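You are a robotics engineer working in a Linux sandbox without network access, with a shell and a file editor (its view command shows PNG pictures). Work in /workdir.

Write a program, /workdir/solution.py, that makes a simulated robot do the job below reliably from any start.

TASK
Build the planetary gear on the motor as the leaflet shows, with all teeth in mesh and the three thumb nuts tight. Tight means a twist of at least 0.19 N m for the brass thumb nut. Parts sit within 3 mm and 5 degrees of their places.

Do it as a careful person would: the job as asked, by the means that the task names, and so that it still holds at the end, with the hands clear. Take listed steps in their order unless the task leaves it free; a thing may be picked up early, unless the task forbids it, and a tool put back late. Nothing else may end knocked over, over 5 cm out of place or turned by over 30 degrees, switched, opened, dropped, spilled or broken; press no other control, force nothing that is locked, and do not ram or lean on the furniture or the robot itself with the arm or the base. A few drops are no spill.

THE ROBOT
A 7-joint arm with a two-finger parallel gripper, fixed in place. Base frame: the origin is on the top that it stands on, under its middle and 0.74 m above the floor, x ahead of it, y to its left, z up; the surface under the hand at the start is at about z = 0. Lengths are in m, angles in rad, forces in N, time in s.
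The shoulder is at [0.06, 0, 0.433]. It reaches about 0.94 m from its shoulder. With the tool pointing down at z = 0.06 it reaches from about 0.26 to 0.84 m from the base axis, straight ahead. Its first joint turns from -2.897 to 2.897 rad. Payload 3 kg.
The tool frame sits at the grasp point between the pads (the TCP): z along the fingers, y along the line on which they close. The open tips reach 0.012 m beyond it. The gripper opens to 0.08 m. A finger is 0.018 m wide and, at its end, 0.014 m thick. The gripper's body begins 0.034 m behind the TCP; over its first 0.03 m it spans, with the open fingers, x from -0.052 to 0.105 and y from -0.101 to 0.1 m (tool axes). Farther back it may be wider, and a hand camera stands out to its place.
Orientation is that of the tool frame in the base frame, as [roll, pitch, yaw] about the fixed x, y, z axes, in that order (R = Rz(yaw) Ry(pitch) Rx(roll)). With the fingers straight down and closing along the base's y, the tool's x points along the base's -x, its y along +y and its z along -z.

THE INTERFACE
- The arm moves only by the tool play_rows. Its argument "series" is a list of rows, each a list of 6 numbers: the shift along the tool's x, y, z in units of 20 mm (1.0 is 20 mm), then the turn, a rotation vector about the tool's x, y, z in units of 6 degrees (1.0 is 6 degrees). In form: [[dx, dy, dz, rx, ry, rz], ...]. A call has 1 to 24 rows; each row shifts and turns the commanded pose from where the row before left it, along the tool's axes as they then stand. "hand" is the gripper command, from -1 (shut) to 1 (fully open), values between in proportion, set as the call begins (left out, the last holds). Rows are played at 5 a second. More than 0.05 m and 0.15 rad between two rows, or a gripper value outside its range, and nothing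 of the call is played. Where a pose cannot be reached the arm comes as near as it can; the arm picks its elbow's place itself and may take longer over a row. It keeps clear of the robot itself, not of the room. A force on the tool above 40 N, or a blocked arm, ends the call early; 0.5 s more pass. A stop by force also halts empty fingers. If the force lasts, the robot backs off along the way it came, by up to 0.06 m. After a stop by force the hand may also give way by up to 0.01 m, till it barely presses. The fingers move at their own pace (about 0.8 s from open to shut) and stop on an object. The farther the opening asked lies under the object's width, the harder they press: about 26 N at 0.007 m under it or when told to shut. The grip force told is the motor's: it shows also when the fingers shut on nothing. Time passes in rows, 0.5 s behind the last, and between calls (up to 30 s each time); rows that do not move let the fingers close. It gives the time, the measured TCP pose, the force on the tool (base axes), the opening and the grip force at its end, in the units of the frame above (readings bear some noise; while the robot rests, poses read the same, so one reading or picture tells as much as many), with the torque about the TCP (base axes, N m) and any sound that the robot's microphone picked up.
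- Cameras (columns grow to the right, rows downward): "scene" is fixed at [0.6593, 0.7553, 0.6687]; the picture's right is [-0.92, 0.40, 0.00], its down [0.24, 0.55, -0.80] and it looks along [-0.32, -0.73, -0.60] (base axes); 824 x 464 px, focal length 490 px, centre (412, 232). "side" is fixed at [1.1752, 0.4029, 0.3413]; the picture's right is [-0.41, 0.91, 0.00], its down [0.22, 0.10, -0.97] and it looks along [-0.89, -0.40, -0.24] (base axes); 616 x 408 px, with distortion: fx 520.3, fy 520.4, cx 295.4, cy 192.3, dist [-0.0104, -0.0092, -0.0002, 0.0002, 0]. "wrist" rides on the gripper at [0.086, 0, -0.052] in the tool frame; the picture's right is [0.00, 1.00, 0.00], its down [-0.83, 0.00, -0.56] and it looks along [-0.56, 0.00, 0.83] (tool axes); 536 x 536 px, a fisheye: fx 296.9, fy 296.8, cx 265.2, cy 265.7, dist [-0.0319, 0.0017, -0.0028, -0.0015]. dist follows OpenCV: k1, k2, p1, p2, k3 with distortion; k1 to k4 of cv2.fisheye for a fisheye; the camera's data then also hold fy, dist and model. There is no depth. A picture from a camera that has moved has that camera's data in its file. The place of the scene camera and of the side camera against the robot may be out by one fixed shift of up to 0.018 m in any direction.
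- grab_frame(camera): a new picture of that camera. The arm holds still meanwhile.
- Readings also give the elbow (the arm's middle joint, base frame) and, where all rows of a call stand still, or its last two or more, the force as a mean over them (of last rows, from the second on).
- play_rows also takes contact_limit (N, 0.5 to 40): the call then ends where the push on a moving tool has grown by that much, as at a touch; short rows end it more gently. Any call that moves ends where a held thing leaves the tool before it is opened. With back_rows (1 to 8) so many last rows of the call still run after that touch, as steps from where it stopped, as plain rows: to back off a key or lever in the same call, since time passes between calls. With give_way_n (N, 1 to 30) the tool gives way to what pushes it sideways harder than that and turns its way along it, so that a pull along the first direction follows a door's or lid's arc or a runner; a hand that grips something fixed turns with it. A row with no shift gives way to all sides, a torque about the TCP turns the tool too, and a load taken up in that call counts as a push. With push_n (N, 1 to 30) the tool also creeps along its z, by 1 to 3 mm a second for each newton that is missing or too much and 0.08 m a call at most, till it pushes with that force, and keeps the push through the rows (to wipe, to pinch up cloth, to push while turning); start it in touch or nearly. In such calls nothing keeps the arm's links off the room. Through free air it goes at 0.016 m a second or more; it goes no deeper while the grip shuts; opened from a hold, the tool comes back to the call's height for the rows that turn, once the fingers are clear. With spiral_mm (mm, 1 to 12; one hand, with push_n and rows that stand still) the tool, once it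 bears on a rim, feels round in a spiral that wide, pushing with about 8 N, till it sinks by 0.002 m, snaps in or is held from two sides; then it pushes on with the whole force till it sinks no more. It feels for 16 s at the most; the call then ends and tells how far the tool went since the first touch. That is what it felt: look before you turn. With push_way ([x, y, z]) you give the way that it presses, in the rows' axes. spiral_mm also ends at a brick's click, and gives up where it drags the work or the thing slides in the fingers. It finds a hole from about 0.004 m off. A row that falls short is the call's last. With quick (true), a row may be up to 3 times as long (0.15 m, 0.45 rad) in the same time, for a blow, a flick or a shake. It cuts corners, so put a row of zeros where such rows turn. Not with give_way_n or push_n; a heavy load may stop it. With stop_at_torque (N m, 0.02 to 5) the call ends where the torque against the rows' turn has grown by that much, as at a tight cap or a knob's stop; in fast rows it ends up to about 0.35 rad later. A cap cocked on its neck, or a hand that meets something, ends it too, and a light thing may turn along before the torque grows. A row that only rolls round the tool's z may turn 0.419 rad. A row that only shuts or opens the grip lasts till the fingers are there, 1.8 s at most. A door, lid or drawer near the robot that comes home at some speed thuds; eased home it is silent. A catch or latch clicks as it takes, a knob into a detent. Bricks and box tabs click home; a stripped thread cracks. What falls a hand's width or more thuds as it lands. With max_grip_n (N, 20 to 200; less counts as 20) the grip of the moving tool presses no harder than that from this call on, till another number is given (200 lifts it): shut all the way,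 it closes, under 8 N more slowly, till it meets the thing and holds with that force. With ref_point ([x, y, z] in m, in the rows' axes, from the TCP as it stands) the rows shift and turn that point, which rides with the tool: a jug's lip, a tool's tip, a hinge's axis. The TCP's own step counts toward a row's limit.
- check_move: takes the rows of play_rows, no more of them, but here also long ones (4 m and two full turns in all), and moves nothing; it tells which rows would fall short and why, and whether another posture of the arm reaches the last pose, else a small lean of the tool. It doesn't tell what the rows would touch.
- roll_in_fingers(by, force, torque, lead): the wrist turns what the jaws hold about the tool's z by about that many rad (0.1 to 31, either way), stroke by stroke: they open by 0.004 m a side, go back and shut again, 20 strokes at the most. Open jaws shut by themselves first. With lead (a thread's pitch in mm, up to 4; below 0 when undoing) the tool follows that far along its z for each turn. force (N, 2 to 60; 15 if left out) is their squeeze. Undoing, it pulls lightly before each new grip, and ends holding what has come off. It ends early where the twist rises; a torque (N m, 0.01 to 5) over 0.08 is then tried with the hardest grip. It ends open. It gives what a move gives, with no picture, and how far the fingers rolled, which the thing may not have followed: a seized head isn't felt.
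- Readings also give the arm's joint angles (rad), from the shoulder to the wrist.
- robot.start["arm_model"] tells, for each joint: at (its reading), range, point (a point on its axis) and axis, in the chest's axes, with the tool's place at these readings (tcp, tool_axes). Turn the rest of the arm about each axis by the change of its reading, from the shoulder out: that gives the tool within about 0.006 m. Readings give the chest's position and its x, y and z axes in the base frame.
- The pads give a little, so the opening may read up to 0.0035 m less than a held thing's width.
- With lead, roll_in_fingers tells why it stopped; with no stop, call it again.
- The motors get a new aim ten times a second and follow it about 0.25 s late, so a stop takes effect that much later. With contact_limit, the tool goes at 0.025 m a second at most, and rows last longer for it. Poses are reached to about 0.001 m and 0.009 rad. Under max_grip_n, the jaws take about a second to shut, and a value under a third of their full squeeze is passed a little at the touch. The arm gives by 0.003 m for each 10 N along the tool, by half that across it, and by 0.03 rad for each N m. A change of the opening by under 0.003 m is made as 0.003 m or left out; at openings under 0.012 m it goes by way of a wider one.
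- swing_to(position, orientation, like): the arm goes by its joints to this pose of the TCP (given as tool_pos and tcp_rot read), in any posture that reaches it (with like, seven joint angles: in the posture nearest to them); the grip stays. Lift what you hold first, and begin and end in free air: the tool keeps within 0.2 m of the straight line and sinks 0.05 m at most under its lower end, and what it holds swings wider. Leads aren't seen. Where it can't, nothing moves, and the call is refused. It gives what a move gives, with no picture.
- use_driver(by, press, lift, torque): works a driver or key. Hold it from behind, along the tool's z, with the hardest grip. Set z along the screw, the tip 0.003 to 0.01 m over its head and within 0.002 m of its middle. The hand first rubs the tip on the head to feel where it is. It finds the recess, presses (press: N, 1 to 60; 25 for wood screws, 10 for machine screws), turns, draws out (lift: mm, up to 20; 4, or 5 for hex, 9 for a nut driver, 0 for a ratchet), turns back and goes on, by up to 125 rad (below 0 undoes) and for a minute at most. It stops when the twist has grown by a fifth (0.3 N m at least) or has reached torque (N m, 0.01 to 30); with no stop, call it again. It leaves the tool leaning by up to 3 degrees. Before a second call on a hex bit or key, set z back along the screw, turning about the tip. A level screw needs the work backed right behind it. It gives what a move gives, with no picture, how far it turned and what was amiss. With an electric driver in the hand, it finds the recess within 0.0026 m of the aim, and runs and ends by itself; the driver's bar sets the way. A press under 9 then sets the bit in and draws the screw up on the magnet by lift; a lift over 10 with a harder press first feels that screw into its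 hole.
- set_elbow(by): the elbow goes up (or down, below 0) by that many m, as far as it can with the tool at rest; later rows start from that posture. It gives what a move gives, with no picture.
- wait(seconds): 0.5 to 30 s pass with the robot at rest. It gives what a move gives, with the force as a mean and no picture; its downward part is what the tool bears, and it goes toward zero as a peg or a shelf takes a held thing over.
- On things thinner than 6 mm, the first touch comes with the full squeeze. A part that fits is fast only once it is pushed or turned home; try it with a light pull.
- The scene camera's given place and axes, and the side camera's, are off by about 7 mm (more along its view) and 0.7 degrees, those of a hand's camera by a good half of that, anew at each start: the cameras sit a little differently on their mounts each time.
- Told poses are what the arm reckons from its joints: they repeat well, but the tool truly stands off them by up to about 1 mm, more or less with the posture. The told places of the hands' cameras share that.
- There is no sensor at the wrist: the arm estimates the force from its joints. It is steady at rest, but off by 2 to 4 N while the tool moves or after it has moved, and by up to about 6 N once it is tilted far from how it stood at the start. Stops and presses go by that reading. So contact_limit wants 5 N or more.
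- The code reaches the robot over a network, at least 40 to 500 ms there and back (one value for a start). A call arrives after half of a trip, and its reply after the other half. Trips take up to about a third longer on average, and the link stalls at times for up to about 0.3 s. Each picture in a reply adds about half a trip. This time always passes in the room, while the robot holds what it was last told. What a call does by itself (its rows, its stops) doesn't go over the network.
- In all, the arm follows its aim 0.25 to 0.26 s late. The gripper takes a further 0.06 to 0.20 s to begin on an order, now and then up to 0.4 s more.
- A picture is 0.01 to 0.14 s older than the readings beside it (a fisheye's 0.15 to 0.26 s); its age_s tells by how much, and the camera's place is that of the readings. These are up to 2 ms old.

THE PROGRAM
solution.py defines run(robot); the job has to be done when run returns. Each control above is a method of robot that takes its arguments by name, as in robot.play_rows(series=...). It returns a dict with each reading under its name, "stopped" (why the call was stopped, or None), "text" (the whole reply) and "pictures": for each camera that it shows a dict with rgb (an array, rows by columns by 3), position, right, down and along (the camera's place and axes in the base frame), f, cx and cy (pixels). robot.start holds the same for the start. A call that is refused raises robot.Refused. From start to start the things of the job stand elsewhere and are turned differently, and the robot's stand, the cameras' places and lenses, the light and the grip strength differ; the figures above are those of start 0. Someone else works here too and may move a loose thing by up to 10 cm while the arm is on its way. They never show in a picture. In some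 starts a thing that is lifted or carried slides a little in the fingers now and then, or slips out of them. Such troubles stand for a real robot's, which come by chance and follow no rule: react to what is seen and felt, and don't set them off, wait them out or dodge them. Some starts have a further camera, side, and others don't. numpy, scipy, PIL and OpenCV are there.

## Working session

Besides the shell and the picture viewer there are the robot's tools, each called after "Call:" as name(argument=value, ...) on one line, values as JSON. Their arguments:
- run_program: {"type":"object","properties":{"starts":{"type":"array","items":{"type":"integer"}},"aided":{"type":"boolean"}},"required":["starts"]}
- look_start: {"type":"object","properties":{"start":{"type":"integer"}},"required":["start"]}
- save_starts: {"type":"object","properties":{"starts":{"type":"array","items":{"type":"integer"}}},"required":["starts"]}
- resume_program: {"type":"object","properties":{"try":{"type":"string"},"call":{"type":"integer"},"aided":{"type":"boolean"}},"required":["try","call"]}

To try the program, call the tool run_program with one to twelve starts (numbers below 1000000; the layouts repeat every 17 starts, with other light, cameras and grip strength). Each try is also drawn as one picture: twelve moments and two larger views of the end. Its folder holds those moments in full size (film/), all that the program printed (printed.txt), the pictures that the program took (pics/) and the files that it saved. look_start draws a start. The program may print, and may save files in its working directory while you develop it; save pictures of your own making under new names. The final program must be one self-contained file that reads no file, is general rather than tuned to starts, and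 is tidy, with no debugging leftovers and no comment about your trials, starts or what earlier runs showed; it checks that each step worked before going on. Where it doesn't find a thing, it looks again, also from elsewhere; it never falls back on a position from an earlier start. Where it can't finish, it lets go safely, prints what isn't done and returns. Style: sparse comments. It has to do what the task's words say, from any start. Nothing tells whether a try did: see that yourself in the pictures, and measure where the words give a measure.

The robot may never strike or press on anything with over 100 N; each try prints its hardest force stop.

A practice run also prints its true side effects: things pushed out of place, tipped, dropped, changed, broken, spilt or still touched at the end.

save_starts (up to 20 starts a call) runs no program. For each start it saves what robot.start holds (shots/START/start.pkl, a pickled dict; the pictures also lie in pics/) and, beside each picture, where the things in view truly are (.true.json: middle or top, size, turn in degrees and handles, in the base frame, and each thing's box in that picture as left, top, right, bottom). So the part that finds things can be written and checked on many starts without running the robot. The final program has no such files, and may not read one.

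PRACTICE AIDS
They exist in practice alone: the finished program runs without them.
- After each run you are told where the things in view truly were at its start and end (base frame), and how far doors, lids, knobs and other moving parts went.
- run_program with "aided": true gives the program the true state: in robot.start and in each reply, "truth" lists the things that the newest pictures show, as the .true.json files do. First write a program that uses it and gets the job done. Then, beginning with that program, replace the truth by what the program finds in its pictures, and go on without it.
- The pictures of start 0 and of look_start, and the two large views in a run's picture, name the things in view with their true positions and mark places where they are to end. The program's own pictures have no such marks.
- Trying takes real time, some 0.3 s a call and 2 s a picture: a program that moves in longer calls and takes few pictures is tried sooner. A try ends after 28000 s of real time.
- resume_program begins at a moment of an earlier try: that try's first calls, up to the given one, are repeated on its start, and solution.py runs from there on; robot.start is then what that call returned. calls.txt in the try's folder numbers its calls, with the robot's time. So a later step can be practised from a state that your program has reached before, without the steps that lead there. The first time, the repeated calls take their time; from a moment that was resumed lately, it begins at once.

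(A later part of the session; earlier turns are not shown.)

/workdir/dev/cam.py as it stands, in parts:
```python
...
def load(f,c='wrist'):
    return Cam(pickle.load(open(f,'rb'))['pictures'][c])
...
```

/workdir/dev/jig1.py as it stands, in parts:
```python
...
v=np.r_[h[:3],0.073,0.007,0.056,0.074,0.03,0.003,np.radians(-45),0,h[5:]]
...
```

```bash
cd /workdir; cat > dev/t.py <<'E'
import pickle,glob,numpy as np
from scipy.spatial.transform import Rotation as Rot
np.set_printoptions(precision=3,suppress=True,linewidth=200)
def rel(pic,d):
    R=Rot.from_euler('xyz',d['tcp_rot']).as_matrix(); p=np.array(d['tool_pos'])
    M=np.array([pic['right'],pic['down'],pic['along']]).T
    RC=np.array([[0,1,0],[-0.8266,0,-0.5628],[-0.5628,0,0.8266]]).T
    return (np.array(pic['position'])-p)@R*1000, Rot.from_matrix(RC.T@R.T@M).as_rotvec()*1000
for s in (0,1,2,3):
    d=pickle.load(open(f'shots/{s}/start.pkl','rb')); print('start',s,*rel(d['pictures']['wrist'],d), {k:v for k,v in d['pictures']['wrist'].items() if k!='rgb'})
for f in sorted(glob.glob('runs/007_start0/*.pkl'))+sorted(glob.glob('runs/004_start0/m*.pkl')):
    d=pickle.load(open(f,'rb')); print(f,*rel(d['pictures']['wrist'],d['arm']),d['arm']['tool_pos'],d['arm']['tcp_rot'])
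E
python3 dev/t.py; ls runs/007_start0 runs/007_start0/pics; cat runs/007_start0/calls.txt | head -50
```

```text
start 0 [ 87.4    -1.133 -52.301] [ 0.    -1.318 -1.224] {'position': array([ 0.289, -0.273,  0.423]), 'right': array([-0.001,  1.   , -0.001]), 'down': array([0.827, 0.001, 0.563]), 'along': array([ 0.563, -0.001, -0.827]), 'f': 296.9, 'cx': 265.2, 'cy': 265.7, 'fy': 296.8, 'dist': array([-0.032,  0.002, -0.003, -0.002]), 'model': 'fisheye', 'age_s': 0.186}
start 1 [ 87.795   0.331 -52.276] [1.5   0.926 0.358] {'position': array([0.398, 0.002, 0.382]), 'right': array([-0.001,  1.   ,  0.001]), 'down': array([0.826, 0.   , 0.563]), 'along': array([ 0.563,  0.001, -0.826]), 'f': 296.9, 'cx': 265.2, 'cy': 265.7, 'fy': 296.8, 'dist': array([-0.032,  0.002, -0.003, -0.002]), 'model': 'fisheye', 'age_s': 0.19}
start 2 [ 85.701   1.128 -52.4  ] [ 0.582 -0.141 -1.173] {'position': array([0.402, 0.277, 0.375]), 'right': array([-0.   ,  1.   , -0.001]), 'down': array([0.827, 0.001, 0.562]), 'along': array([ 0.562, -0.001, -0.827]), 'f': 296.9, 'cx': 265.2, 'cy': 265.7, 'fy': 296.8, 'dist': array([-0.032,  0.002, -0.003, -0.002]), 'model': 'fisheye', 'age_s': 0.171}
start 3 [ 85.8    -0.628 -52.3  ] [ 1.22  -1.69   1.686] {'position': array([-0.036,  0.537,  0.402]), 'right': array([ 0.002,  1.   , -0.   ]), 'down': array([ 0.827, -0.002,  0.562]), 'along': array([ 0.562, -0.001, -0.827]), 'f': 296.9, 'cx': 265.2, 'cy': 265.7, 'fy': 296.8, 'dist': array([-0.032,  0.002, -0.003, -0.002]), 'model': 'fisheye', 'age_s': 0.182}
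runs/007_start0/b0a.pkl [ 87.405   0.613 -52.2  ] [ 1.694 -0.061 -0.025] [0.3561, -0.0993, 0.0788] [3.142, 0.0, -1.831]
runs/007_start0/b0b.pkl [ 87.36    0.832 -52.2  ] [ 1.947  0.099 -0.265] [0.3452, -0.1388, 0.019] [3.142, 0.0, -1.831]
runs/007_start0/b0c.pkl [ 87.36    0.832 -52.2  ] [ 1.936  0.051 -0.265] [0.3452, -0.1388, 0.0189] [3.142, 0.0, -1.831]
runs/007_start0/b0d.pkl [ 86.552  -1.341 -52.198] [-1.268  0.219 -0.311] [0.4284, -0.0038, 0.1326] [-3.14, 0.0, 2.358]
runs/007_start0/b0e.pkl [ 86.236  -1.695 -52.47 ] [-1.113 -0.066 -0.439] [0.428, -0.0033, 0.115] [-3.14, 0.002, 2.358]
runs/007_start0/b0f.pkl [ 86.374  -1.269 -51.922] [ 0.222 -0.637 -1.417] [0.4277, -0.0032, 0.1503] [-3.137, -0.002, 2.359]
runs/007_start0/b0g.pkl [ 86.64   -1.2   -52.335] [-0.477 -1.325 -1.441] [0.4277, -0.0031, 0.1128] [-3.137, -0.003, 2.359]
runs/007_start0/b1a.pkl [ 87.91    0.336 -52.324] [ 0.935 -2.034 -1.8  ] [0.4787, -0.0644, 0.0793] [-3.142, -0.002, -2.011]
runs/007_start0:
b0a.pkl
b0b.pkl
b0c.pkl
b0d.pkl
b0e.pkl
b0f.pkl
b0g.pkl
b1a.pkl
calls.txt
film
film.png
pics
printed.txt
solution.py

runs/007_start0/pics:
000_scene.json
000_scene.png
000_side.json
000_side.png
000_wrist.json
000_wrist.png
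003_wrist.json
003_wrist.png
010_wrist.json
010_wrist.png
013_wrist.json
013_wrist.png
019_wrist.json
019_wrist.png
027_wrist.json
027_wrist.png
030_wrist.json
030_wrist.png
033_wrist.json
033_wrist.png
038_wrist.json
038_wrist.png
1 2.1 s swing_to
2 4.2 s play_rows
3 4.5 s grab_frame
4 5.8 s play_rows
5 6.9 s play_rows
6 8.1 s play_rows
7 9.2 s play_rows
8 10.3 s play_rows
9 10.6 s grab_frame
10 12.7 s play_rows
11 12.9 s grab_frame
12 14.2 s play_rows
13 15.7 s play_rows
14 19.9 s swing_to
15 21.0 s play_rows
16 21.3 s grab_frame
17 22.6 s play_rows
18 23.7 s play_rows
19 24.9 s play_rows
20 26.0 s play_rows
21 27.5 s play_rows
22 28.9 s play_rows
23 29.1 s grab_frame
24 37.1 s play_rows
25 37.3 s grab_frame
26 39.0 s play_rows
27 40.0 s play_rows
28 40.2 s grab_frame
29 41.3 s play_rows
30 45.0 s swing_to
31 46.5 s play_rows
32 46.8 s grab_frameTraceback (most recent call last):
  File "/workdir/dev/t.py", line 12, in <module>
    d=pickle.load(open(f,'rb')); print(f,*rel(d['pictures']['wrist'],d['arm']),d['arm']['tool_pos'],d['arm']['tcp_rot'])
                                                                     ~^^^^^^^
KeyError: 'arm'
```

```bash
cd /workdir; cat dev/ov.py; cat dev/show.py; cat dev/jig4.py; python3 - <<'E'
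import json,glob
print(open(glob.glob('shots/0/pics/*scene.true.json')[0]).read()[:1500])
E
```

```text
import pickle, json, numpy as np, cv2
for grp,(a,b) in enumerate([(0,6),(6,12),(12,17)]):
    ims=[]
    for s in range(a,b):
        d=pickle.load(open(f'shots/{s}/start.pkl','rb'))
        im=d['scene']['rgb'] if 'scene' in d else d['pictures']['scene']['rgb']
        im=im.copy(); cv2.putText(im,str(s),(10,30),0,1,(255,255,0),2)
        ims.append(im)
    while len(ims)<6: ims.append(np.zeros_like(ims[0]))
    cv2.imwrite(f'dev/ov{grp}.png',np.vstack([np.hstack(ims[i:i+2]) for i in (0,2,4)])[:,:,::-1])
for s in range(17):
    d=pickle.load(open(f'shots/{s}/start.pkl','rb'))
    print(s,list(d.keys()) if s==0 else '',d['tool_pos'],d['tcp_rot'],d['chest position'])
    seen={}
    for c in('scene','wrist','side'):
        try: t=json.load(open(f'shots/{s}/pics/000_{c}.true.json'))
        except: continue
        for x in t['things']: seen[(x['name'],tuple(x['centre']))]=x
    for k in sorted(seen): print('    ',k[0],k[1],seen[k]['size'],seen[k]['yaw'],seen[k]['tilt'],'r=%.2f'%np.hypot(*k[1][:2]), {a:b for a,b in seen[k].items() if a not in('name','centre','size','yaw','tilt','box','foot_top_z')} or '')
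import sys
from cam import *
D=sys.argv[1]; names=sys.argv[2].split(','); box=[int(x) for x in (sys.argv[3] if len(sys.argv)>3 else '150,250,380,480').split(',')]
n=int(sys.argv[4]) if len(sys.argv)>4 else 4
k=min(1600/n/(box[2]-box[0]),3)
ims=[]
for x in names:
    im=cv2.resize(np.clip(load(f'../runs/{D}/{x}.pkl').rgb[box[1]:box[3],box[0]:box[2]]*1.4,0,255).astype(np.uint8),None,fx=k,fy=k,interpolation=cv2.INTER_CUBIC)
    cv2.putText(im,x,(4,18),0,0.6,(255,255,0),2); ims.append(im)
save('a.png',grid(ims,n))
exec(open('jig1.py').read().split("def find")[0])
def chroma(rgb):
    f=rgb.astype(np.float32); w=f[500:525,220:310].reshape(-1,3).mean(0); f=f*(w.mean()/w)
    return f[...,1]-0.7*f[...,0]-0.3*f[...,2]
def find(cam,img,P,T,reach,sign):
    uv=cam.proj(P); t=cam.proj(P+T*1e-4)-uv; t/=np.linalg.norm(t,axis=1,keepdims=True)
    n=-np.c_[t[:,1],-t[:,0]]
    s=np.arange(-reach-1,reach+1.01,0.25)
    prof=0
    for k in(-2,-1,0,1,2):
        g=(uv[:,None]+n[:,None]*s[None,:,None]+t[:,None]*k).astype(np.float32)
        prof=prof+cv2.remap(img,g[...,0],g[...,1],cv2.INTER_CUBIC)/5
    G=(prof[:,8:]-prof[:,:-8]); G=G*sign if sign else abs(G); s=s[4:-4]
    j=np.clip(np.argmax(G*np.exp(-0.5*(s/reach)**2),1),1,len(s)-2); i=np.arange(len(j))
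    for _ in range(3):
        j=np.clip(j+(G[i,j+1]>G[i,j])-(G[i,j-1]>G[i,j])*1,1,len(s)-2)
    a,b,c=G[i,j-1],G[i,j],G[i,j+1]
    off=s[j]+0.25*np.clip(0.5*(a-c)/(a-2*b+c-1e-9),-1,1)
    return uv+n*off[:,None],n,b
src=open('jig1.py').read()
exec(src[src.index("names="):src.index("h=np.load")])
h=np.load('h0.npy')
v=np.r_[h[:3],0.074,0.008,0.059,0.0715,0.03,0.003,np.radians(-45),0,h[5:]]
ch=[chroma(c.rgb) for c in cams]; gr=[c.rgb.astype(np.float32).mean(2) for c in cams]
save('b.png',np.clip(grid(ch[:6],3)*6+50,0,255).astype(np.uint8))
off=np.zeros((len(cams),3))
def A(c,v,o):
    d=adj(c,v[11:17]); d.p=d.p+o; return d
for it,reach in enumerate((6,4,3,2,2)):
    obs=[]
    for c,a,b,o in zip(cams,ch,gr,off):
        ca=A(c,v,o);P,T,K=model(v,ca);ok=vis(v,ca,P,K);q,n,g=find(ca,a,P,T,reach,1);q2,_,g2=find(ca,b,P,T,reach,0)
        lum=(K==2)|((K==0)&(g<5)); q[lum]=q2[lum]; ok&=np.where(lum,g2>15,g>4)
        obs.append((ok,q,n,K))
    def res(v):
        r=[]
        for i,(c,(ok,q,n,K)) in enumerate(zip(cams,obs)):
            ca=A(c,v,v[17+3*i:20+3*i]); r.append((((ca.proj(model(v,ca)[0])-q)*n).sum(1))[ok])
        r=np.concatenate(r); r=np.sign(r)*0.4*np.sqrt(np.log1p((r/0.4)**2))
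        return np.concatenate([r,v[17:]/0.0003*1.0,[(v[7]-0.03)*float(sys.argv[1])]])
    s=least_squares(res,np.r_[v[:17],off.ravel()],x_scale=1e-3);v=s.x[:17];off=s.x[17:].reshape(-1,3)
    print(dict(zip(names,(v[:11]*1000).round(2).tolist())),(v[11:]*1000).round(2),np.median(abs(s.fun)))
np.save('h1.npy',v);np.save('off.npy',off)
for c,(ok,q,n,K),o in zip(cams,obs,off):
    ca=A(c,v,o); r=((ca.proj(model(v,ca)[0])-q)*n).sum(1)
    print((o*1000).round(2),[(float(np.median(abs(r[ok&(K==k)])).round(2)),int((ok&(K==k)).sum())) for k in range(3)])

ims=[]
for i in (0,3,4,5,6,9):
    ca=A(cams[i],v,off[i]); 
    for k in (0,3):
        c=np.array([v[0],v[1],0])+(k==0)*v[7]*np.array([np.cos(v[9]+2.0944),np.sin(v[9]+2.0944),0])
        d=(ca.p-c)*[1,1,0];d/=np.linalg.norm(d);e=np.array([-d[1],d[0],0])
        S,Z=np.meshgrid(np.arange(-70,70)*1e-4,0.125-np.arange(600)*1e-4)
        uv=ca.proj(c+S[...,None]*e+Z[...,None]*[0,0,1]).astype(np.float32)
        im=cv2.remap(ca.rgb,uv[...,0],uv[...,1],cv2.INTER_CUBIC)
        for z in range(50,600,50): im[z,:12]=(255,0,0); cv2.putText(im,str(125-z//10),(14,z+4),0,0.35,(255,255,0))
        im[::10,70]=(0,255,255)
        ims.append(im)
save('a.png',np.hstack(ims))
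{"time_s": 0.0, "things": [{"name": "sun gear", "centre": [0.316, -0.211, 0.009], "size": [0.034, 0.034, 0.018], "yaw": 52.0, "tilt": 0, "foot_top_z": [0.0, 0.018], "box": [382, 183, 396, 197]}, {"name": "ring gear", "centre": [0.435, 0.219, 0.009], "size": [0.112, 0.11, 0.018], "yaw": 69.0, "tilt": 0, "foot_top_z": [0.0, 0.018], "box": [381, 299, 445, 354]}, {"name": "retainer", "centre": [0.554, 0.32, 0.005], "size": [0.105, 0.091, 0.01], "yaw": 36.0, "tilt": 0, "foot_top_z": [0.0, 0.01], "box": [328, 363, 395, 416]}, {"name": "brass bush", "centre": [0.462, -0.101, 0.01], "size": [0.012, 0.011, 0.019], "yaw": 77.0, "tilt": 0, "foot_top_z": [0.0, 0.019], "box": [342, 223, 348, 233]}, {"name": "planet gear", "centre": [0.504, 0.095, 0.009], "size": [0.034, 0.034, 0.018], "yaw": -175.0, "tilt": 0, "foot_top_z": [0.0, 0.018], "box": [345, 281, 363, 301]}, {"name": "brass bush", "centre": [0.346, -0.138, 0.01], "size": [0.012, 0.011, 0.019], "yaw": 117.0, "tilt": 0, "foot_top_z": [0.0, 0.019], "box": [385, 203, 390, 212]}, {"name": "planet gear", "centre": [0.023, -0.267, 0.009], "size": [0.034, 0.034, 0.018], "yaw": 117.0, "tilt": 0, "foot_top_z": [0.0, 0.018], "box": [475, 151, 487, 156]}, {"name": "brass bush", "centre": [0.235, -0.106, 0.01], "size": [0.012, 0.011, 0.019], "yaw": -149.0, "tilt": 0, "foot_top_z": [0.0, 0.019], "box": [434, 200, 439, 209]}, {"name": "planet gear", "centre": [0.17, 0.067, 0.009], "size": [0.034, 0.034, 0.018], "yaw": -121.0, "tilt": 0, "foot_t
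```

View /workdir/dev/ov0.png

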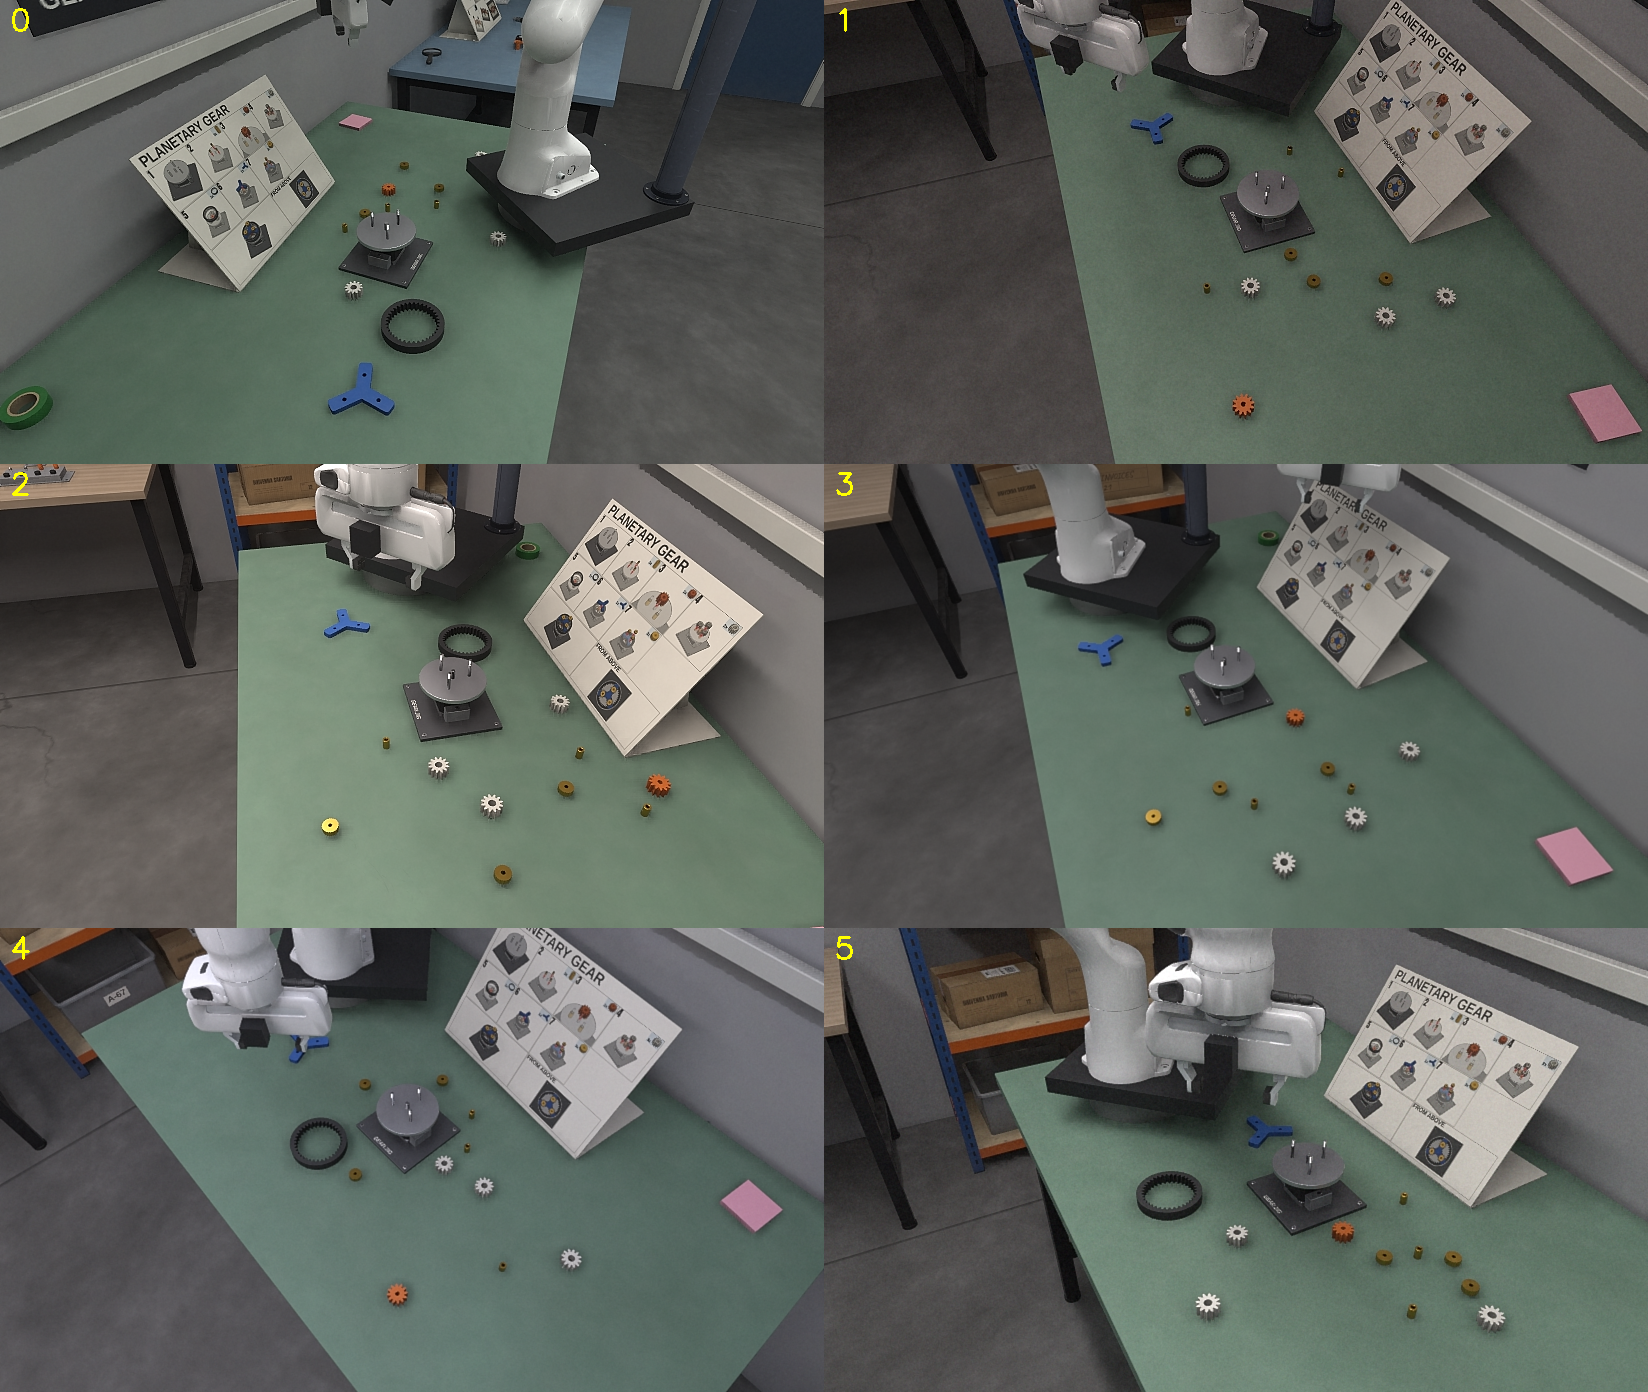

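```bash
cd /workdir; cat dev/jig1.py | head -60; python3 - <<'E'
import json,glob,pickle,numpy as np
for s in range(17):
    seen={}
    for c in('scene','wrist','side'):
        try: t=json.load(open(f'shots/{s}/pics/000_{c}.true.json'))
        except: continue
        for x in t['things']: seen[(x['name'],tuple(x['centre']))]=x
    d=pickle.load(open(f'shots/{s}/start.pkl','rb'))
    L=[(k,v['yaw'],v['size']) for k,v in seen.items() if 'leaf' in k[0] or 'sheet' in k[0]]
    print(s,len(seen),d['tool_pos'],list(d['pictures']),d['pictures']['scene']['position'].round(2),L)
print(set(k[0] for k in seen))
E
```

```text
from cam import *
from scipy.optimize import least_squares
from scipy.spatial.transform import Rotation as Rot
import copy,sys
D='../runs/004_start0/'
cams=[load(D+f'm{i}.pkl') for i in range(11)]
def adj(c,h):
    d=copy.copy(c); d.p=c.p+c.R@h[:3]; d.R=c.R@Rot.from_rotvec(h[3:6]).as_matrix(); return d
def find(cam,P,T,reach):
    img=cam.rgb.astype(np.float32)
    uv=cam.proj(P); t=cam.proj(P+T*1e-4)-uv; t/=np.linalg.norm(t,axis=1,keepdims=True)
    n=np.c_[t[:,1],-t[:,0]]
    s=np.arange(-reach-1,reach+1.01,0.25)
    prof=0
    for k in(-1,0,1):
        g=(uv[:,None]+n[:,None]*s[None,:,None]+t[:,None]*k).astype(np.float32)
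        prof=prof+cv2.remap(img,g[...,0],g[...,1],cv2.INTER_CUBIC)/3
    G=np.linalg.norm(prof[:,6:]-prof[:,:-6],axis=2); s=s[3:-3]
    j=np.clip(np.argmax(G*np.exp(-0.5*(s/reach)**2),1),1,len(s)-2); i=np.arange(len(j))
    for _ in range(3):
        j=np.clip(j+(G[i,j+1]>G[i,j])-(G[i,j-1]>G[i,j])*1,1,len(s)-2)
    a,b,c=G[i,j-1],G[i,j],G[i,j+1]
    off=s[j]+0.25*np.clip(0.5*(a-c)/(a-2*b+c-1e-9),-1,1)
    return uv+n*off[:,None],n,b
names='x y yaw hb zb Rd zd Rp rp pa z0'.split()
def model(v,cam):
    x,y,yaw,hb,zb,Rd,zd,Rp,rp,pa,z0=v[:11]
    C=np.array([x,y,0]); P=[];T=[];K=[]
    a=np.linspace(0,2*np.pi,120,endpoint=False); N=np.c_[np.cos(a),np.sin(a),0*a]
    P.append(C+N*Rd+[0,0,zd]);T.append(np.c_[-N[:,1],N[:,0],0*a]);K+=[0]*120
    for k in range(4):
        n=np.array([np.cos(yaw+k*np.pi/2),np.sin(yaw+k*np.pi/2),0]);t=np.array([-n[1],n[0],0])
        s=np.linspace(-0.068,0.068,30)[:,None]
        P.append(C+n*hb+t*s+[0,0,z0 if (cam.p-C)@n>0.074 else zb]);T.append(t+0*s);K+=[1]*30
    for k in range(3):
        c=C+Rp*np.array([np.cos(pa+k*2*np.pi/3),np.sin(pa+k*2*np.pi/3),0]); d=(cam.p-c)*[1,1,0];d/=np.linalg.norm(d);e=np.array([-d[1],d[0],0])
        for sg in(-1,1):
            z=np.linspace(0.078,0.108,15)[:,None]
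            P.append(c+e*rp*sg+z*[0,0,1]);T.append(0*z+[0,0,1]);K+=[2]*15
    return np.vstack(P),np.vstack(T),np.array(K)
def vis(v,cam,P,K):
    uv=cam.proj(P); ok=(np.hypot(*(uv-[265,265]).T)<270)&(uv[:,1]<345)&(uv.min(1)>8)&(uv.max(1)<528)|((abs(uv[:,0]-265)<85)&(uv[:,1]<470)&(uv[:,1]>8))
    C=np.array([v[0],v[1]])
    for z in(v[6],v[6]-0.01,0.04):
        H=cam.p+(P-cam.p)*((z-cam.p[2])/(P[:,2]-cam.p[2]))[:,None]
        ok&=~((K==1)&(np.linalg.norm(H[:,:2]-C,axis=1)<(0.060 if z>0.05 else 0.05)))
    ok&=~((K==0)&(((cam.p-P)[:,:2]*(P[:,:2]-C)).sum(1)>0))
    ok&=~((K==2)&(np.linalg.norm((cam.p-P)[:,:2],axis=1)<0.03))
    return ok
h=np.load('h0.npy')
v=np.r_[h[:3],0.073,0.007,0.056,0.074,0.03,0.003,np.radians(-45),0,h[5:]]
for it,reach in enumerate((6,4,3,2,2)):
    obs=[]
    for c in cams:
        ca=adj(c,v[11:]);P,T,K=model(v,ca);ok=vis(v,ca,P,K);q,n,g=find(ca,P,T,reach);ok&=g>8
        obs.append((ok,q,n,K))
    def res(v):
        r=[]
        for c,(ok,q,n,K) in zip(cams,obs):
            ca=adj(c,v[11:]); r.append((((ca.proj(model(v,ca)[0])-q)*n).sum(1))[ok])
0 13 [0.3763, -0.2719, 0.3707] ['scene', 'wrist', 'side'] [0.66 0.76 0.67] [(('leaflet', (0.637, -0.213, 0.133)), -131.0, [0.42, 0.193, 0.265])]
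1 12 [0.4856, 0.0019, 0.3301] ['scene', 'wrist', 'side'] [1.02 0.51 0.85] []
2 12 [0.4872, 0.2756, 0.3223] ['scene', 'wrist', 'side'] [1.07 0.68 0.74] []
3 13 [0.0502, 0.5382, 0.3495] ['scene', 'wrist', 'side'] [0.91 0.7  0.74] [(('leaflet', (-0.083, 0.561, 0.133)), 49.0, [0.42, 0.193, 0.265])]
4 12 [0.485, -0.0113, 0.2869] ['scene', 'wrist', 'side'] [1.07 0.25 0.93] []
5 12 [0.4447, 0.3399, 0.3205] ['scene', 'wrist', 'side'] [1.08 0.54 0.71] []
6 13 [0.2527, 0.389, 0.3317] ['scene', 'wrist', 'side'] [ 0.27 -0.39  0.79] [(('leaflet', (0.177, 0.452, 0.133)), 52.0, [0.42, 0.193, 0.265])]
7 13 [0.3492, 0.2529, 0.3925] ['scene', 'wrist', 'side'] [0.99 0.4  0.87] [(('leaflet', (0.169, 0.433, 0.133)), 45.0, [0.42, 0.193, 0.265])]
8 12 [-0.0018, 0.3919, 0.3445] ['scene', 'wrist', 'side'] [0.56 1.13 0.87] []
9 13 [0.3531, 0.3329, 0.3816] ['scene', 'wrist', 'side'] [ 1.06 -0.51  0.64] [(('leaflet', (0.38, 0.312, 0.133)), -2.0, [0.42, 0.193, 0.265])]
10 12 [0.5113, 0.2281, 0.3217] ['scene', 'wrist', 'side'] [ 1.08 -0.14  0.68] []
11 13 [0.1843, 0.4671, 0.3623] ['scene', 'wrist', 'side'] [ 0.33 -0.39  0.91] [(('leaflet', (0.202, 0.443, 0.133)), 45.0, [0.42, 0.193, 0.265])]
12 12 [0.4764, 0.2945, 0.3545] ['scene', 'wrist', 'side'] [0.42 1.17 0.65] []
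13 13 [0.0143, 0.4261, 0.2871] ['scene', 'wrist', 'side'] [0.71 0.85 0.74] [(('leaflet', (-0.083, 0.726, 0.133)), 48.0, [0.42, 0.193, 0.265])]
14 12 [0.2063, -0.3518, 0.3866] ['scene', 'wrist', 'side'] [ 1.08 -0.66  0.69] []
15 12 [0.4606, 0.1277, 0.343] ['scene', 'wrist', 'side'] [1.16 0.17 0.74] []
16 13 [0.3183, 0.3755, 0.3074] ['scene', 'wrist', 'side'] [ 1.18 -0.14  0.74] [(('leaflet', (0.307, 0.602, 0.133)), -4.0, [0.42, 0.193, 0.265])]
{'leaflet', 'brass thumb nut', 'sun gear', 'retainer', 'ring gear', 'planet gear', 'brass bush'}
```

```bash
mkdir -p /workdir/src; cd /workdir; cat > src/a_geom.py <<'E'
"""Builds the planetary gear on the motor: bushes, sun, planets, ring, retainer, thumb nuts."""
import copy

import cv2
import numpy as np
from scipy.spatial.transform import Rotation

TAU = 2 * np.pi
UP = np.array([0.0, 0.0, 1.0])


def turn(v):
    return Rotation.from_rotvec(v).as_matrix()


def rotvec(R):
    return Rotation.from_matrix(R).as_rotvec()


def unit(a):
    a = np.asarray(a, float)
    return np.stack([np.cos(a), np.sin(a), 0 * a], -1)


def heading(v):
    return np.arctan2(v[..., 1], v[..., 0])


def wrap(a, period=TAU):
    return (a + period / 2) % period - period / 2


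def flat(v):
    return np.linalg.norm(np.asarray(v)[..., :2], axis=-1)


def at(p, z):
    return np.array([p[0], p[1], z])


def ramp(v, a, b):
    return np.clip((v - a) / (b - a), 0, 1)


def down(yaw):
    """Fingers straight down, with the camera's side of the hand towards yaw."""
    c, s = np.cos(yaw), np.sin(yaw)
    return np.array([[c, s, 0], [s, -c, 0], [0, 0, -1.0]])


class Cam:
    def __init__(self, pic):
        self.rgb = pic['rgb']
        self.p = np.array(pic['position'], float)
        u, _, v = np.linalg.svd(np.array([pic['right'], pic['down'], pic['along']], float).T)
        self.R = u @ v
        self.f = np.array([pic['f'], pic.get('fy', pic['f'])])
        self.c = np.array([pic['cx'], pic['cy']])
        self.fisheye = pic.get('model') == 'fisheye'
        self.k = np.array(pic.get('dist', [0] * 5), float)
        self.tool = None

    def proj(self, P):
        Q = (np.asarray(P, float) - self.p) @ self.R
        k = self.k
        if self.fisheye:
            r = flat(Q) + 1e-12
            t = np.arctan2(r, Q[..., 2])
            t2 = np.minimum(t * t, 2.0)
            gain = t * (1 + t2 * (k[0] + t2 * (k[1] + t2 * (k[2] + t2 * k[3])))) / r
        else:
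            z = np.maximum(Q[..., 2], 1e-3)
            r2 = np.minimum((flat(Q) / z) ** 2, 1.5)
            gain = (1 + r2 * (k[0] + r2 * (k[1] + r2 * k[4]))) / z
        return Q[..., :2] * gain[..., None] * self.f + self.c

    def ray(self, uv):
        m = (np.asarray(uv, float) - self.c) / self.f
        k = self.k
        r = t = flat(m) + 1e-12
        for _ in range(10):
            t2 = t * t
            t = r / (1 + t2 * (k[0] + t2 * (k[1] + t2 * (k[2] + t2 * k[3] if self.fisheye else k[4]))))
        if not self.fisheye:
            t = np.arctan(t)
        return np.concatenate([m * (np.sin(t) / r)[..., None], np.cos(t)[..., None]], -1) @ self.R.T

    def hit(self, uv, z):
        d = self.ray(uv)
        return self.p + d * ((z - self.p[2]) / np.minimum(d[..., 2], -1e-3))[..., None]

    def sample(self, image, P, outside=0, how=cv2.INTER_LINEAR):
        uv = np.clip(self.proj(P), -99, 9999).astype(np.float32)
        return cv2.remap(image, uv[..., 0], uv[..., 1], how, borderValue=outside)


def plane(centre, z, half, res):
    """Points of a level square, as a picture with x to the right and y upward."""
    a = np.arange(-int(half / res), int(half / res) + 1) * res
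    x, y = np.meshgrid(centre[0] + a, centre[1] - a)
    return np.stack([x, y, np.full_like(x, z)], -1)
E
cat > dev/util.py <<'E'
import sys,pickle,json,glob,numpy as np,cv2
np.set_printoptions(precision=4,suppress=True,linewidth=200)
def grid(ims,n):
    ims=list(ims)
    while len(ims)%n: ims.append(np.zeros_like(ims[0]))
    return np.vstack([np.hstack(ims[i:i+n]) for i in range(0,len(ims),n)])
def save(f,im):
    im=np.clip(im,0,255).astype(np.uint8); cv2.imwrite(f,im[:,:,::-1] if im.ndim==3 else im)
def start(s): return pickle.load(open(f'/workdir/shots/{s}/start.pkl','rb'))
def truth(s):
    seen={}
    for f in glob.glob(f'/workdir/shots/{s}/pics/*.true.json'):
        for x in json.load(open(f))['things']: seen[(x['name'],tuple(x['centre']))]=x
    return list(seen.values())
def src(g,*names):
    for n in names or sorted(f.split('/')[-1] for f in glob.glob('/workdir/src/*.py')):
        f=glob.glob(f'/workdir/src/{n}*')[0]; exec(compile(open(f).read(),f,'exec'),g)
def label(im,t):
    im=np.ascontiguousarray(np.clip(im,0,255).astype(np.uint8)); cv2.putText(im,str(t),(4,16),0,0.5,(255,255,0),1); return im
E
cat > dev/t.py <<'E'
from util import *
src(globals(),'a_')
for s in range(17):
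    d=start(s)
    out=[]
    for c in ('scene','wrist','side'):
        rgb=d['pictures'][c]['rgb']; f=cv2.GaussianBlur(rgb,(0,0),1.5)[::3,::3].reshape(-1,3).astype(np.float32); g=(f[:,1]+4)/((f[:,0]+f[:,2])/2+4)
        m=(g>1.13)&(g<1.6)&(f[:,1]>30); t=np.median(f[m],0); n=(g<1.1)&(f[:,1]>60); w=np.median(f[n]/f[n][:,1:2],0)
        out.append(f'{t.round()} {np.log(t[[0,2]]/t[1]).round(2)} {m.mean():.2f} w{np.log(w[[0,2]]).round(2)}')
    print(s,*out,sep=' | ')
E
cd dev; python3 t.py
```

```text
0 | [ 85. 105.  90.] [-0.21 -0.15] 0.32 w[-0.01 -0.03] | [ 93. 109.  92.] [-0.16 -0.17] 0.42 w[ 0.03 -0.06] | [104. 111.  87.] [-0.07 -0.24] 0.34 w[ 0.13 -0.12]
1 | [81. 94. 82.] [-0.15 -0.14] 0.38 w[ 0.06 -0.02] | [ 94. 111. 100.] [-0.17 -0.1 ] 0.23 w[0.03 0.01] | [ 84. 100.  89.] [-0.17 -0.12] 0.30 w[0.02 0.01]
2 | [114. 133. 114.] [-0.15 -0.15] 0.39 w[ 0.06 -0.04] | [109. 133. 119.] [-0.2  -0.11] 0.47 w[-0.02  0.  ] | [109. 138. 120.] [-0.24 -0.14] 0.32 w[-0.04 -0.01]
3 | [ 90. 109.  96.] [-0.19 -0.13] 0.39 w[0.02 0.  ] | [ 97. 117. 105.] [-0.19 -0.11] 0.35 w[ 0.   -0.01] | [ 82. 100.  87.] [-0.2  -0.14] 0.31 w[0. 0.]
4 | [ 88. 108. 100.] [-0.2  -0.08] 0.34 w[0.02 0.04] | [ 82. 105. 100.] [-0.25 -0.05] 0.32 w[-0.05  0.06] | [ 90. 110. 100.] [-0.2 -0.1] 0.39 w[0.01 0.03]
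5 | [ 99. 120. 106.] [-0.19 -0.12] 0.35 w[0.02 0.  ] | [107. 125. 112.] [-0.16 -0.11] 0.40 w[0.03 0.01] | [ 99. 113.  95.] [-0.13 -0.17] 0.19 w[ 0.07 -0.04]
6 | [122. 143. 120.] [-0.16 -0.18] 0.24 w[ 0.04 -0.05] | [108. 130. 113.] [-0.19 -0.14] 0.31 w[ 0.01 -0.05] | [118. 139. 118.] [-0.16 -0.16] 0.40 w[ 0.04 -0.05]
7 | [ 93. 107.  89.] [-0.14 -0.18] 0.41 w[ 0.08 -0.06] | [93. 97. 76.] [-0.04 -0.24] 0.05 w[ 0.18 -0.12] | [ 92. 107.  87.] [-0.15 -0.21] 0.33 w[ 0.06 -0.06]
8 | [ 84. 100.  88.] [-0.17 -0.13] 0.35 w[0.04 0.  ] | [81. 96. 84.] [-0.17 -0.13] 0.35 w[0.04 0.  ] | [ 91. 105.  92.] [-0.14 -0.13] 0.24 w[ 0.06 -0.01]
9 | [ 95. 112.  96.] [-0.16 -0.15] 0.39 w[ 0.04 -0.03] | [ 95. 103.  85.] [-0.08 -0.19] 0.05 w[ 0.12 -0.08] | [ 90. 107.  92.] [-0.17 -0.15] 0.21 w[ 0.02 -0.02]
10 | [ 88. 106.  95.] [-0.19 -0.11] 0.48 w[0.03 0.02] | [ 90. 108.  98.] [-0.18 -0.1 ] 0.13 w[0.03 0.02] | [ 92. 108.  96.] [-0.16 -0.12] 0.19 w[0.04 0.02]
11 | [ 92. 109.  97.] [-0.17 -0.12] 0.21 w[0.05 0.01] | [ 96. 112. 100.] [-0.15 -0.11] 0.18 w[ 0.03 -0.03] | [102. 121. 110.] [-0.17 -0.1 ] 0.31 w[0.04 0.01]
12 | [111. 133. 117.] [-0.18 -0.13] 0.36 w[0.04 0.  ] | [114. 134. 117.] [-0.16 -0.14] 0.32 w[0.04 0.  ] | [115. 145. 130.] [-0.23 -0.11] 0.37 w[-0.04  0.02]
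13 | [82. 99. 82.] [-0.19 -0.19] 0.36 w[ 0.04 -0.08] | [ 87. 101.  85.] [-0.15 -0.17] 0.41 w[ 0.03 -0.07] | [ 94. 114.  96.] [-0.19 -0.17] 0.31 w[ 0.02 -0.04]
14 | [ 88. 109.  99.] [-0.21 -0.1 ] 0.37 w[0.   0.02] | [ 87. 107.  99.] [-0.21 -0.08] 0.36 w[-0.01  0.04] | [ 86. 102.  85.] [-0.17 -0.18] 0.46 w[ 0.03 -0.06]
15 | [ 88. 107.  91.] [-0.2  -0.16] 0.51 w[ 0.01 -0.04] | [ 99. 119. 102.] [-0.18 -0.15] 0.46 w[ 0.01 -0.04] | [ 97. 114.  96.] [-0.16 -0.17] 0.35 w[ 0.04 -0.04]
16 | [ 90. 112. 100.] [-0.22 -0.11] 0.36 w[-0.01  0.  ] | [81. 96. 85.] [-0.17 -0.12] 0.34 w[ 0.04 -0.04] | [ 92. 104.  90.] [-0.12 -0.14] 0.27 w[ 0.08 -0.02]
```

Call:
save_starts(starts=[17,18,19,20,21,22,23,24,25,26,27,28,29,30,31,32,33])

```text
shots/17: start.pkl, pics/000_scene.true.json, pics/000_wrist.true.json, pics/000_side.true.json
shots/18: start.pkl, pics/000_scene.true.json, pics/000_wrist.true.json, pics/000_side.true.json
shots/19: start.pkl, pics/000_scene.true.json, pics/000_wrist.true.json, pics/000_side.true.json
shots/20: start.pkl, pics/000_scene.true.json, pics/000_wrist.true.json, pics/000_side.true.json
shots/21: start.pkl, pics/000_scene.true.json, pics/000_wrist.true.json, pics/000_side.true.json
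shots/22: start.pkl, pics/000_scene.true.json, pics/000_wrist.true.json, pics/000_side.true.json
shots/23: start.pkl, pics/000_scene.true.json, pics/000_wrist.true.json, pics/000_side.true.json
shots/24: start.pkl, pics/000_scene.true.json, pics/000_wrist.true.json, pics/000_side.true.json
shots/25: start.pkl, pics/000_scene.true.json, pics/000_wrist.true.json, pics/000_side.true.json
shots/26: start.pkl, pics/000_scene.true.json, pics/000_wrist.true.json, pics/000_side.true.json
shots/27: start.pkl, pics/000_scene.true.json, pics/000_wrist.true.json, pics/000_side.true.json
shots/28: start.pkl, pics/000_scene.true.json, pics/000_wrist.true.json, pics/000_side.true.json
shots/29: start.pkl, pics/000_scene.true.json, pics/000_wrist.true.json, pics/000_side.true.json
shots/30: start.pkl, pics/000_scene.true.json, pics/000_wrist.true.json, pics/000_side.true.json
shots/31: start.pkl, pics/000_scene.true.json, pics/000_wrist.true.json, pics/000_side.true.json
shots/32: start.pkl, pics/000_scene.true.json, pics/000_wrist.true.json, pics/000_side.true.json
shots/33: start.pkl, pics/000_scene.true.json, pics/000_wrist.true.json, pics/000_side.true.json
```

```bash
cd /workdir; cat > src/b_colour.py <<'E'


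# Colours are judged against the green top, which every camera sees.
def tints(image):
    f = np.log(np.maximum(image, 0) + 4)
    return f[..., 0] - f[..., 1], f[..., 2] - f[..., 1], f.mean(-1)


def top_colour(rgb):
    f = cv2.GaussianBlur(rgb.astype(np.float32), (0, 0), 1.5)[::3, ::3]
    a, b, _ = tints(f)
    green = (abs(0.4 * a + 0.6 * b + 0.16) < 0.05) & (abs(a - b) < 0.35) & (f[..., 1] > 40)
    return (np.median(f[green], axis=0), green.mean()) if green.any() else (None, 0.0)


def balanced(rgb, top):
    return rgb.astype(np.float32) * (np.array([85, 105, 93]) / top).astype(np.float32)


def greenness(image):
    a, b, _ = tints(image)
    return ramp(0.55 * a + 0.45 * b, -0.05, -0.11) * ramp(abs(a - b + 0.09), 0.3, 0.18) * ramp(image[..., 1], 12, 24)


def likeness(kind, image):
    a, b, light = tints(image)
    light = light - np.log(98)
    if kind in ('bush', 'nut'):
        return ramp(b, -0.3, -0.7) * ramp(a, 0.0, 0.15) * ramp(a, 0.65, 0.5)
    if kind == 'sun':
        return ramp(a, 0.4, 0.65) * ramp(b, -0.05, -0.25)
    if kind == 'retainer':
        return ramp(b - a, 0.4, 0.7)
    grey = ramp(0.55 * a + 0.45 * b, -0.11, -0.05) * ramp(abs(a - b), 0.35, 0.2)
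    return grey * (ramp(light, -0.1, 0.35) if kind == 'planet' else ramp(light, 0.0, -0.3))
E
cat > src/c_motor.py <<'E'


DECK, DISC, BASE, BASE_TOP = 0.072, 0.05966, 0.0748, 0.0072
PIN_CIRCLE, PIN_TOP = 0.030, 0.1083


def spot_motor(cam):
    """The motor's middle and its base plate's turn, with a score: a pale disc over a dark square, amid green."""
    res = 0.004
    soft = cv2.GaussianBlur(cam.img, (0, 0), 1.0)
    green = greenness(soft)
    a, b, light = tints(soft)
    grey = (1 - green) * ramp(abs(a - b), 0.3, 0.15)
    low, high = plane((0.35, 0.1), BASE_TOP, 0.8, res), plane((0.35, 0.1), DECK, 0.8, res)
    k = plane((0, 0), 0, 0.125, res)
    r = flat(k)

    def mean(image, P, mask):
        return cv2.filter2D(cam.sample(image, P), -1, (mask / mask.sum()).astype(np.float32))

    dark = grey * ramp(light, np.log(110), np.log(80))
    pale = grey * ramp(light, np.log(55), np.log(85))
    disc = mean(pale, high, r < DISC - 0.004) - 0.5 * mean(pale, high, abs(r - DISC - 0.01) < 0.005)
    best = (-1.0, None, 0.0)
    for yaw in np.arange(0, TAU / 4, TAU / 72):
        out = np.maximum(abs(k @ unit(yaw)), abs(k @ unit(yaw + TAU / 4))) - BASE
        score = (np.maximum(disc, 0) * mean(dark, low, abs(out + 0.009) < 0.006)
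                 * mean(green, low, abs(out - 0.009) < 0.006)) ** (1 / 3)
        i = np.unravel_index(np.argmax(np.nan_to_num(score)), score.shape)
        if score[i] > best[0]:
            best = (score[i], at(low[i], 0.0), yaw)
    return best
E
cat > dev/t.py <<'E'
from util import *
import time
src(globals())
ims=[]
for s in range(34):
    d=start(s)
    out=[]
    for c in d['pictures']:
        cam=Cam(d['pictures'][c]); top,share=top_colour(cam.rgb)
        cam.img=balanced(cam.rgb,top); t=time.time(); sc,p,yaw=spot_motor(cam)
        out.append(f'{c} {share:.2f} {sc:.2f} {p[:2].round(3)} {np.degrees(yaw):.0f}')
    print(s,*out,round(time.time()-t,2),sep=' | ')
E
cd dev; python3 t.py 2>&1 | grep -v Warn
```

```text
  score = (np.maximum(disc, 0) * mean(dark, low, abs(out + 0.009) < 0.006)
0 | scene 0.32 0.77 [0.394 0.   ] 45 | wrist 0.41 0.69 [0.406 0.016] 50 | side 0.35 0.81 [0.374 0.008] 45 | 2.6
1 | scene 0.39 0.81 [0.37  0.268] 40 | wrist 0.35 0.75 [0.366 0.256] 45 | side 0.30 0.86 [0.378 0.288] 45 | 3.29
2 | scene 0.39 0.81 [0.358 0.328] 40 | wrist 0.47 0.77 [0.366 0.332] 45 | side 0.32 0.84 [0.386 0.348] 45 | 3.32
3 | scene 0.39 0.79 [0.218 0.404] 45 | wrist 0.34 0.68 [0.234 0.412] 50 | side 0.30 0.81 [0.238 0.396] 45 | 3.23
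4 | scene 0.38 0.79 [0.434 0.204] 45 | wrist 0.29 0.74 [0.438 0.192] 45 | side 0.39 0.77 [0.414 0.192] 45 | 3.41
5 | scene 0.35 0.82 [0.202 0.408] 45 | wrist 0.43 0.50 [0.534 0.156] 75 | side 0.19 0.79 [0.198 0.404] 45 | 3.81
6 | scene 0.24 0.77 [0.37 0.26] 45 | wrist 0.31 0.67 [0.37  0.264] 50 | side 0.39 0.85 [0.354 0.256] 45 | 2.73
7 | scene 0.41 0.77 [0.39  0.296] 40 | wrist 0.39 0.72 [0.41 0.3 ] 45 | side 0.33 0.80 [0.394 0.312] 45 | 2.79
8 | scene 0.36 0.77 [0.402 0.424] 50 | wrist 0.38 0.82 [0.398 0.44 ] 45 | side 0.24 0.80 [0.43 0.44] 40 | 2.75
9 | scene 0.38 0.78 [ 0.378 -0.012] 0 | wrist 0.20 0.69 [ 0.406 -0.028] 0 | side 0.20 0.87 [ 0.39 -0.02] 0 | 2.73
10 | scene 0.49 0.82 [0.39 0.3 ] 0 | wrist 0.23 0.76 [0.406 0.276] 0 | side 0.21 0.80 [0.342 0.312] 0 | 3.25
11 | scene 0.31 0.76 [0.438 0.208] 45 | wrist 0.24 0.75 [0.43  0.192] 45 | side 0.36 0.89 [0.45 0.2 ] 45 | 2.85
12 | scene 0.36 0.78 [0.162 0.424] 0 | wrist 0.34 0.50 [0.578 0.448] 55 | side 0.36 0.85 [0.17  0.444] 0 | 2.68
13 | scene 0.36 0.79 [0.078 0.472] 45 | wrist 0.41 0.66 [0.086 0.476] 45 | side 0.30 0.83 [0.078 0.468] 45 | 2.18
14 | scene 0.37 0.82 [ 0.458 -0.184] 0 | wrist 0.38 0.78 [ 0.45  -0.172] 0 | side 0.45 0.83 [ 0.458 -0.168] 0 | 2.65
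15 | scene 0.51 0.80 [0.414 0.228] 45 | wrist 0.46 0.74 [0.414 0.232] 45 | side 0.33 0.83 [0.39  0.236] 40 | 2.88
16 | scene 0.36 0.80 [0.402 0.284] 0 | wrist 0.40 0.64 [0.394 0.272] 0 | side 0.28 0.84 [0.386 0.292] 0 | 3.03
17 | scene 0.42 0.77 [ 0.402 -0.016] 45 | wrist 0.46 0.83 [0.41 0.02] 45 | side 0.31 0.85 [0.418 0.024] 45 | 3.24
18 | scene 0.35 0.80 [0.362 0.268] 45 | wrist 0.41 0.66 [0.374 0.264] 45 | side 0.31 0.85 [0.37  0.276] 45 | 3.14
19 | scene 0.34 0.82 [0.37  0.336] 45 | wrist 0.43 0.76 [0.374 0.336] 45 | side 0.37 0.78 [0.338 0.336] 45 | 3.65
20 | scene 0.38 0.81 [0.226 0.404] 45 | wrist 0.45 0.64 [0.23  0.408] 50 | side 0.32 0.83 [0.222 0.408] 45 | 3.09
21 | scene 0.33 0.77 [0.43  0.208] 40 | wrist 0.25 0.72 [0.438 0.192] 50 | side 0.33 0.83 [0.406 0.176] 45 | 3.29
22 | scene 0.31 0.81 [0.25  0.416] 45 | wrist 0.43 0.67 [0.23  0.408] 45 | side 0.26 0.75 [0.206 0.4  ] 40 | 3.32
23 | scene 0.34 0.82 [0.35 0.26] 45 | wrist 0.27 0.74 [0.37  0.264] 45 | side 0.35 0.84 [0.37  0.276] 45 | 3.2
24 | scene 0.39 0.79 [0.394 0.3  ] 45 | wrist 0.30 0.70 [0.41  0.304] 50 | side 0.31 0.79 [0.358 0.284] 45 | 3.03
25 | scene 0.39 0.76 [0.386 0.428] 45 | wrist 0.43 0.66 [0.41  0.444] 45 | side 0.28 0.69 [0.45  0.436] 45 | 2.9
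26 | scene 0.42 0.80 [ 0.398 -0.032] 0 | wrist 0.39 0.79 [ 0.398 -0.024] 0 | side 0.30 0.83 [ 0.382 -0.008] 0 | 2.67
27 | scene 0.38 0.77 [0.378 0.288] 0 | wrist 0.33 0.67 [0.398 0.272] 85 | side 0.31 0.84 [0.378 0.284] 0 | 2.33
28 | scene 0.37 0.80 [0.418 0.18 ] 45 | wrist 0.45 0.75 [0.438 0.192] 45 | side 0.34 0.85 [0.442 0.212] 45 | 2.48
29 | scene 0.54 0.78 [0.158 0.448] 0 | wrist 0.44 0.71 [0.178 0.456] 0 | side 0.33 0.86 [0.17  0.432] 0 | 2.75
30 | scene 0.37 0.82 [0.086 0.46 ] 45 | wrist 0.34 0.83 [0.09 0.48] 45 | side 0.18 0.85 [0.082 0.476] 45 | 2.28
31 | scene 0.42 0.78 [ 0.422 -0.144] 0 | wrist 0.46 0.76 [ 0.454 -0.172] 0 | side 0.48 0.82 [ 0.446 -0.176] 0 | 2.34
32 | scene 0.34 0.75 [0.394 0.224] 45 | wrist 0.26 0.69 [0.402 0.232] 55 | side 0.32 0.79 [0.422 0.236] 45 | 2.32
33 | scene 0.33 0.82 [0.394 0.264] 0 | wrist 0.32 0.81 [0.402 0.268] 0 | side 0.13 0.85 [0.378 0.276] 0 | 2.52
```

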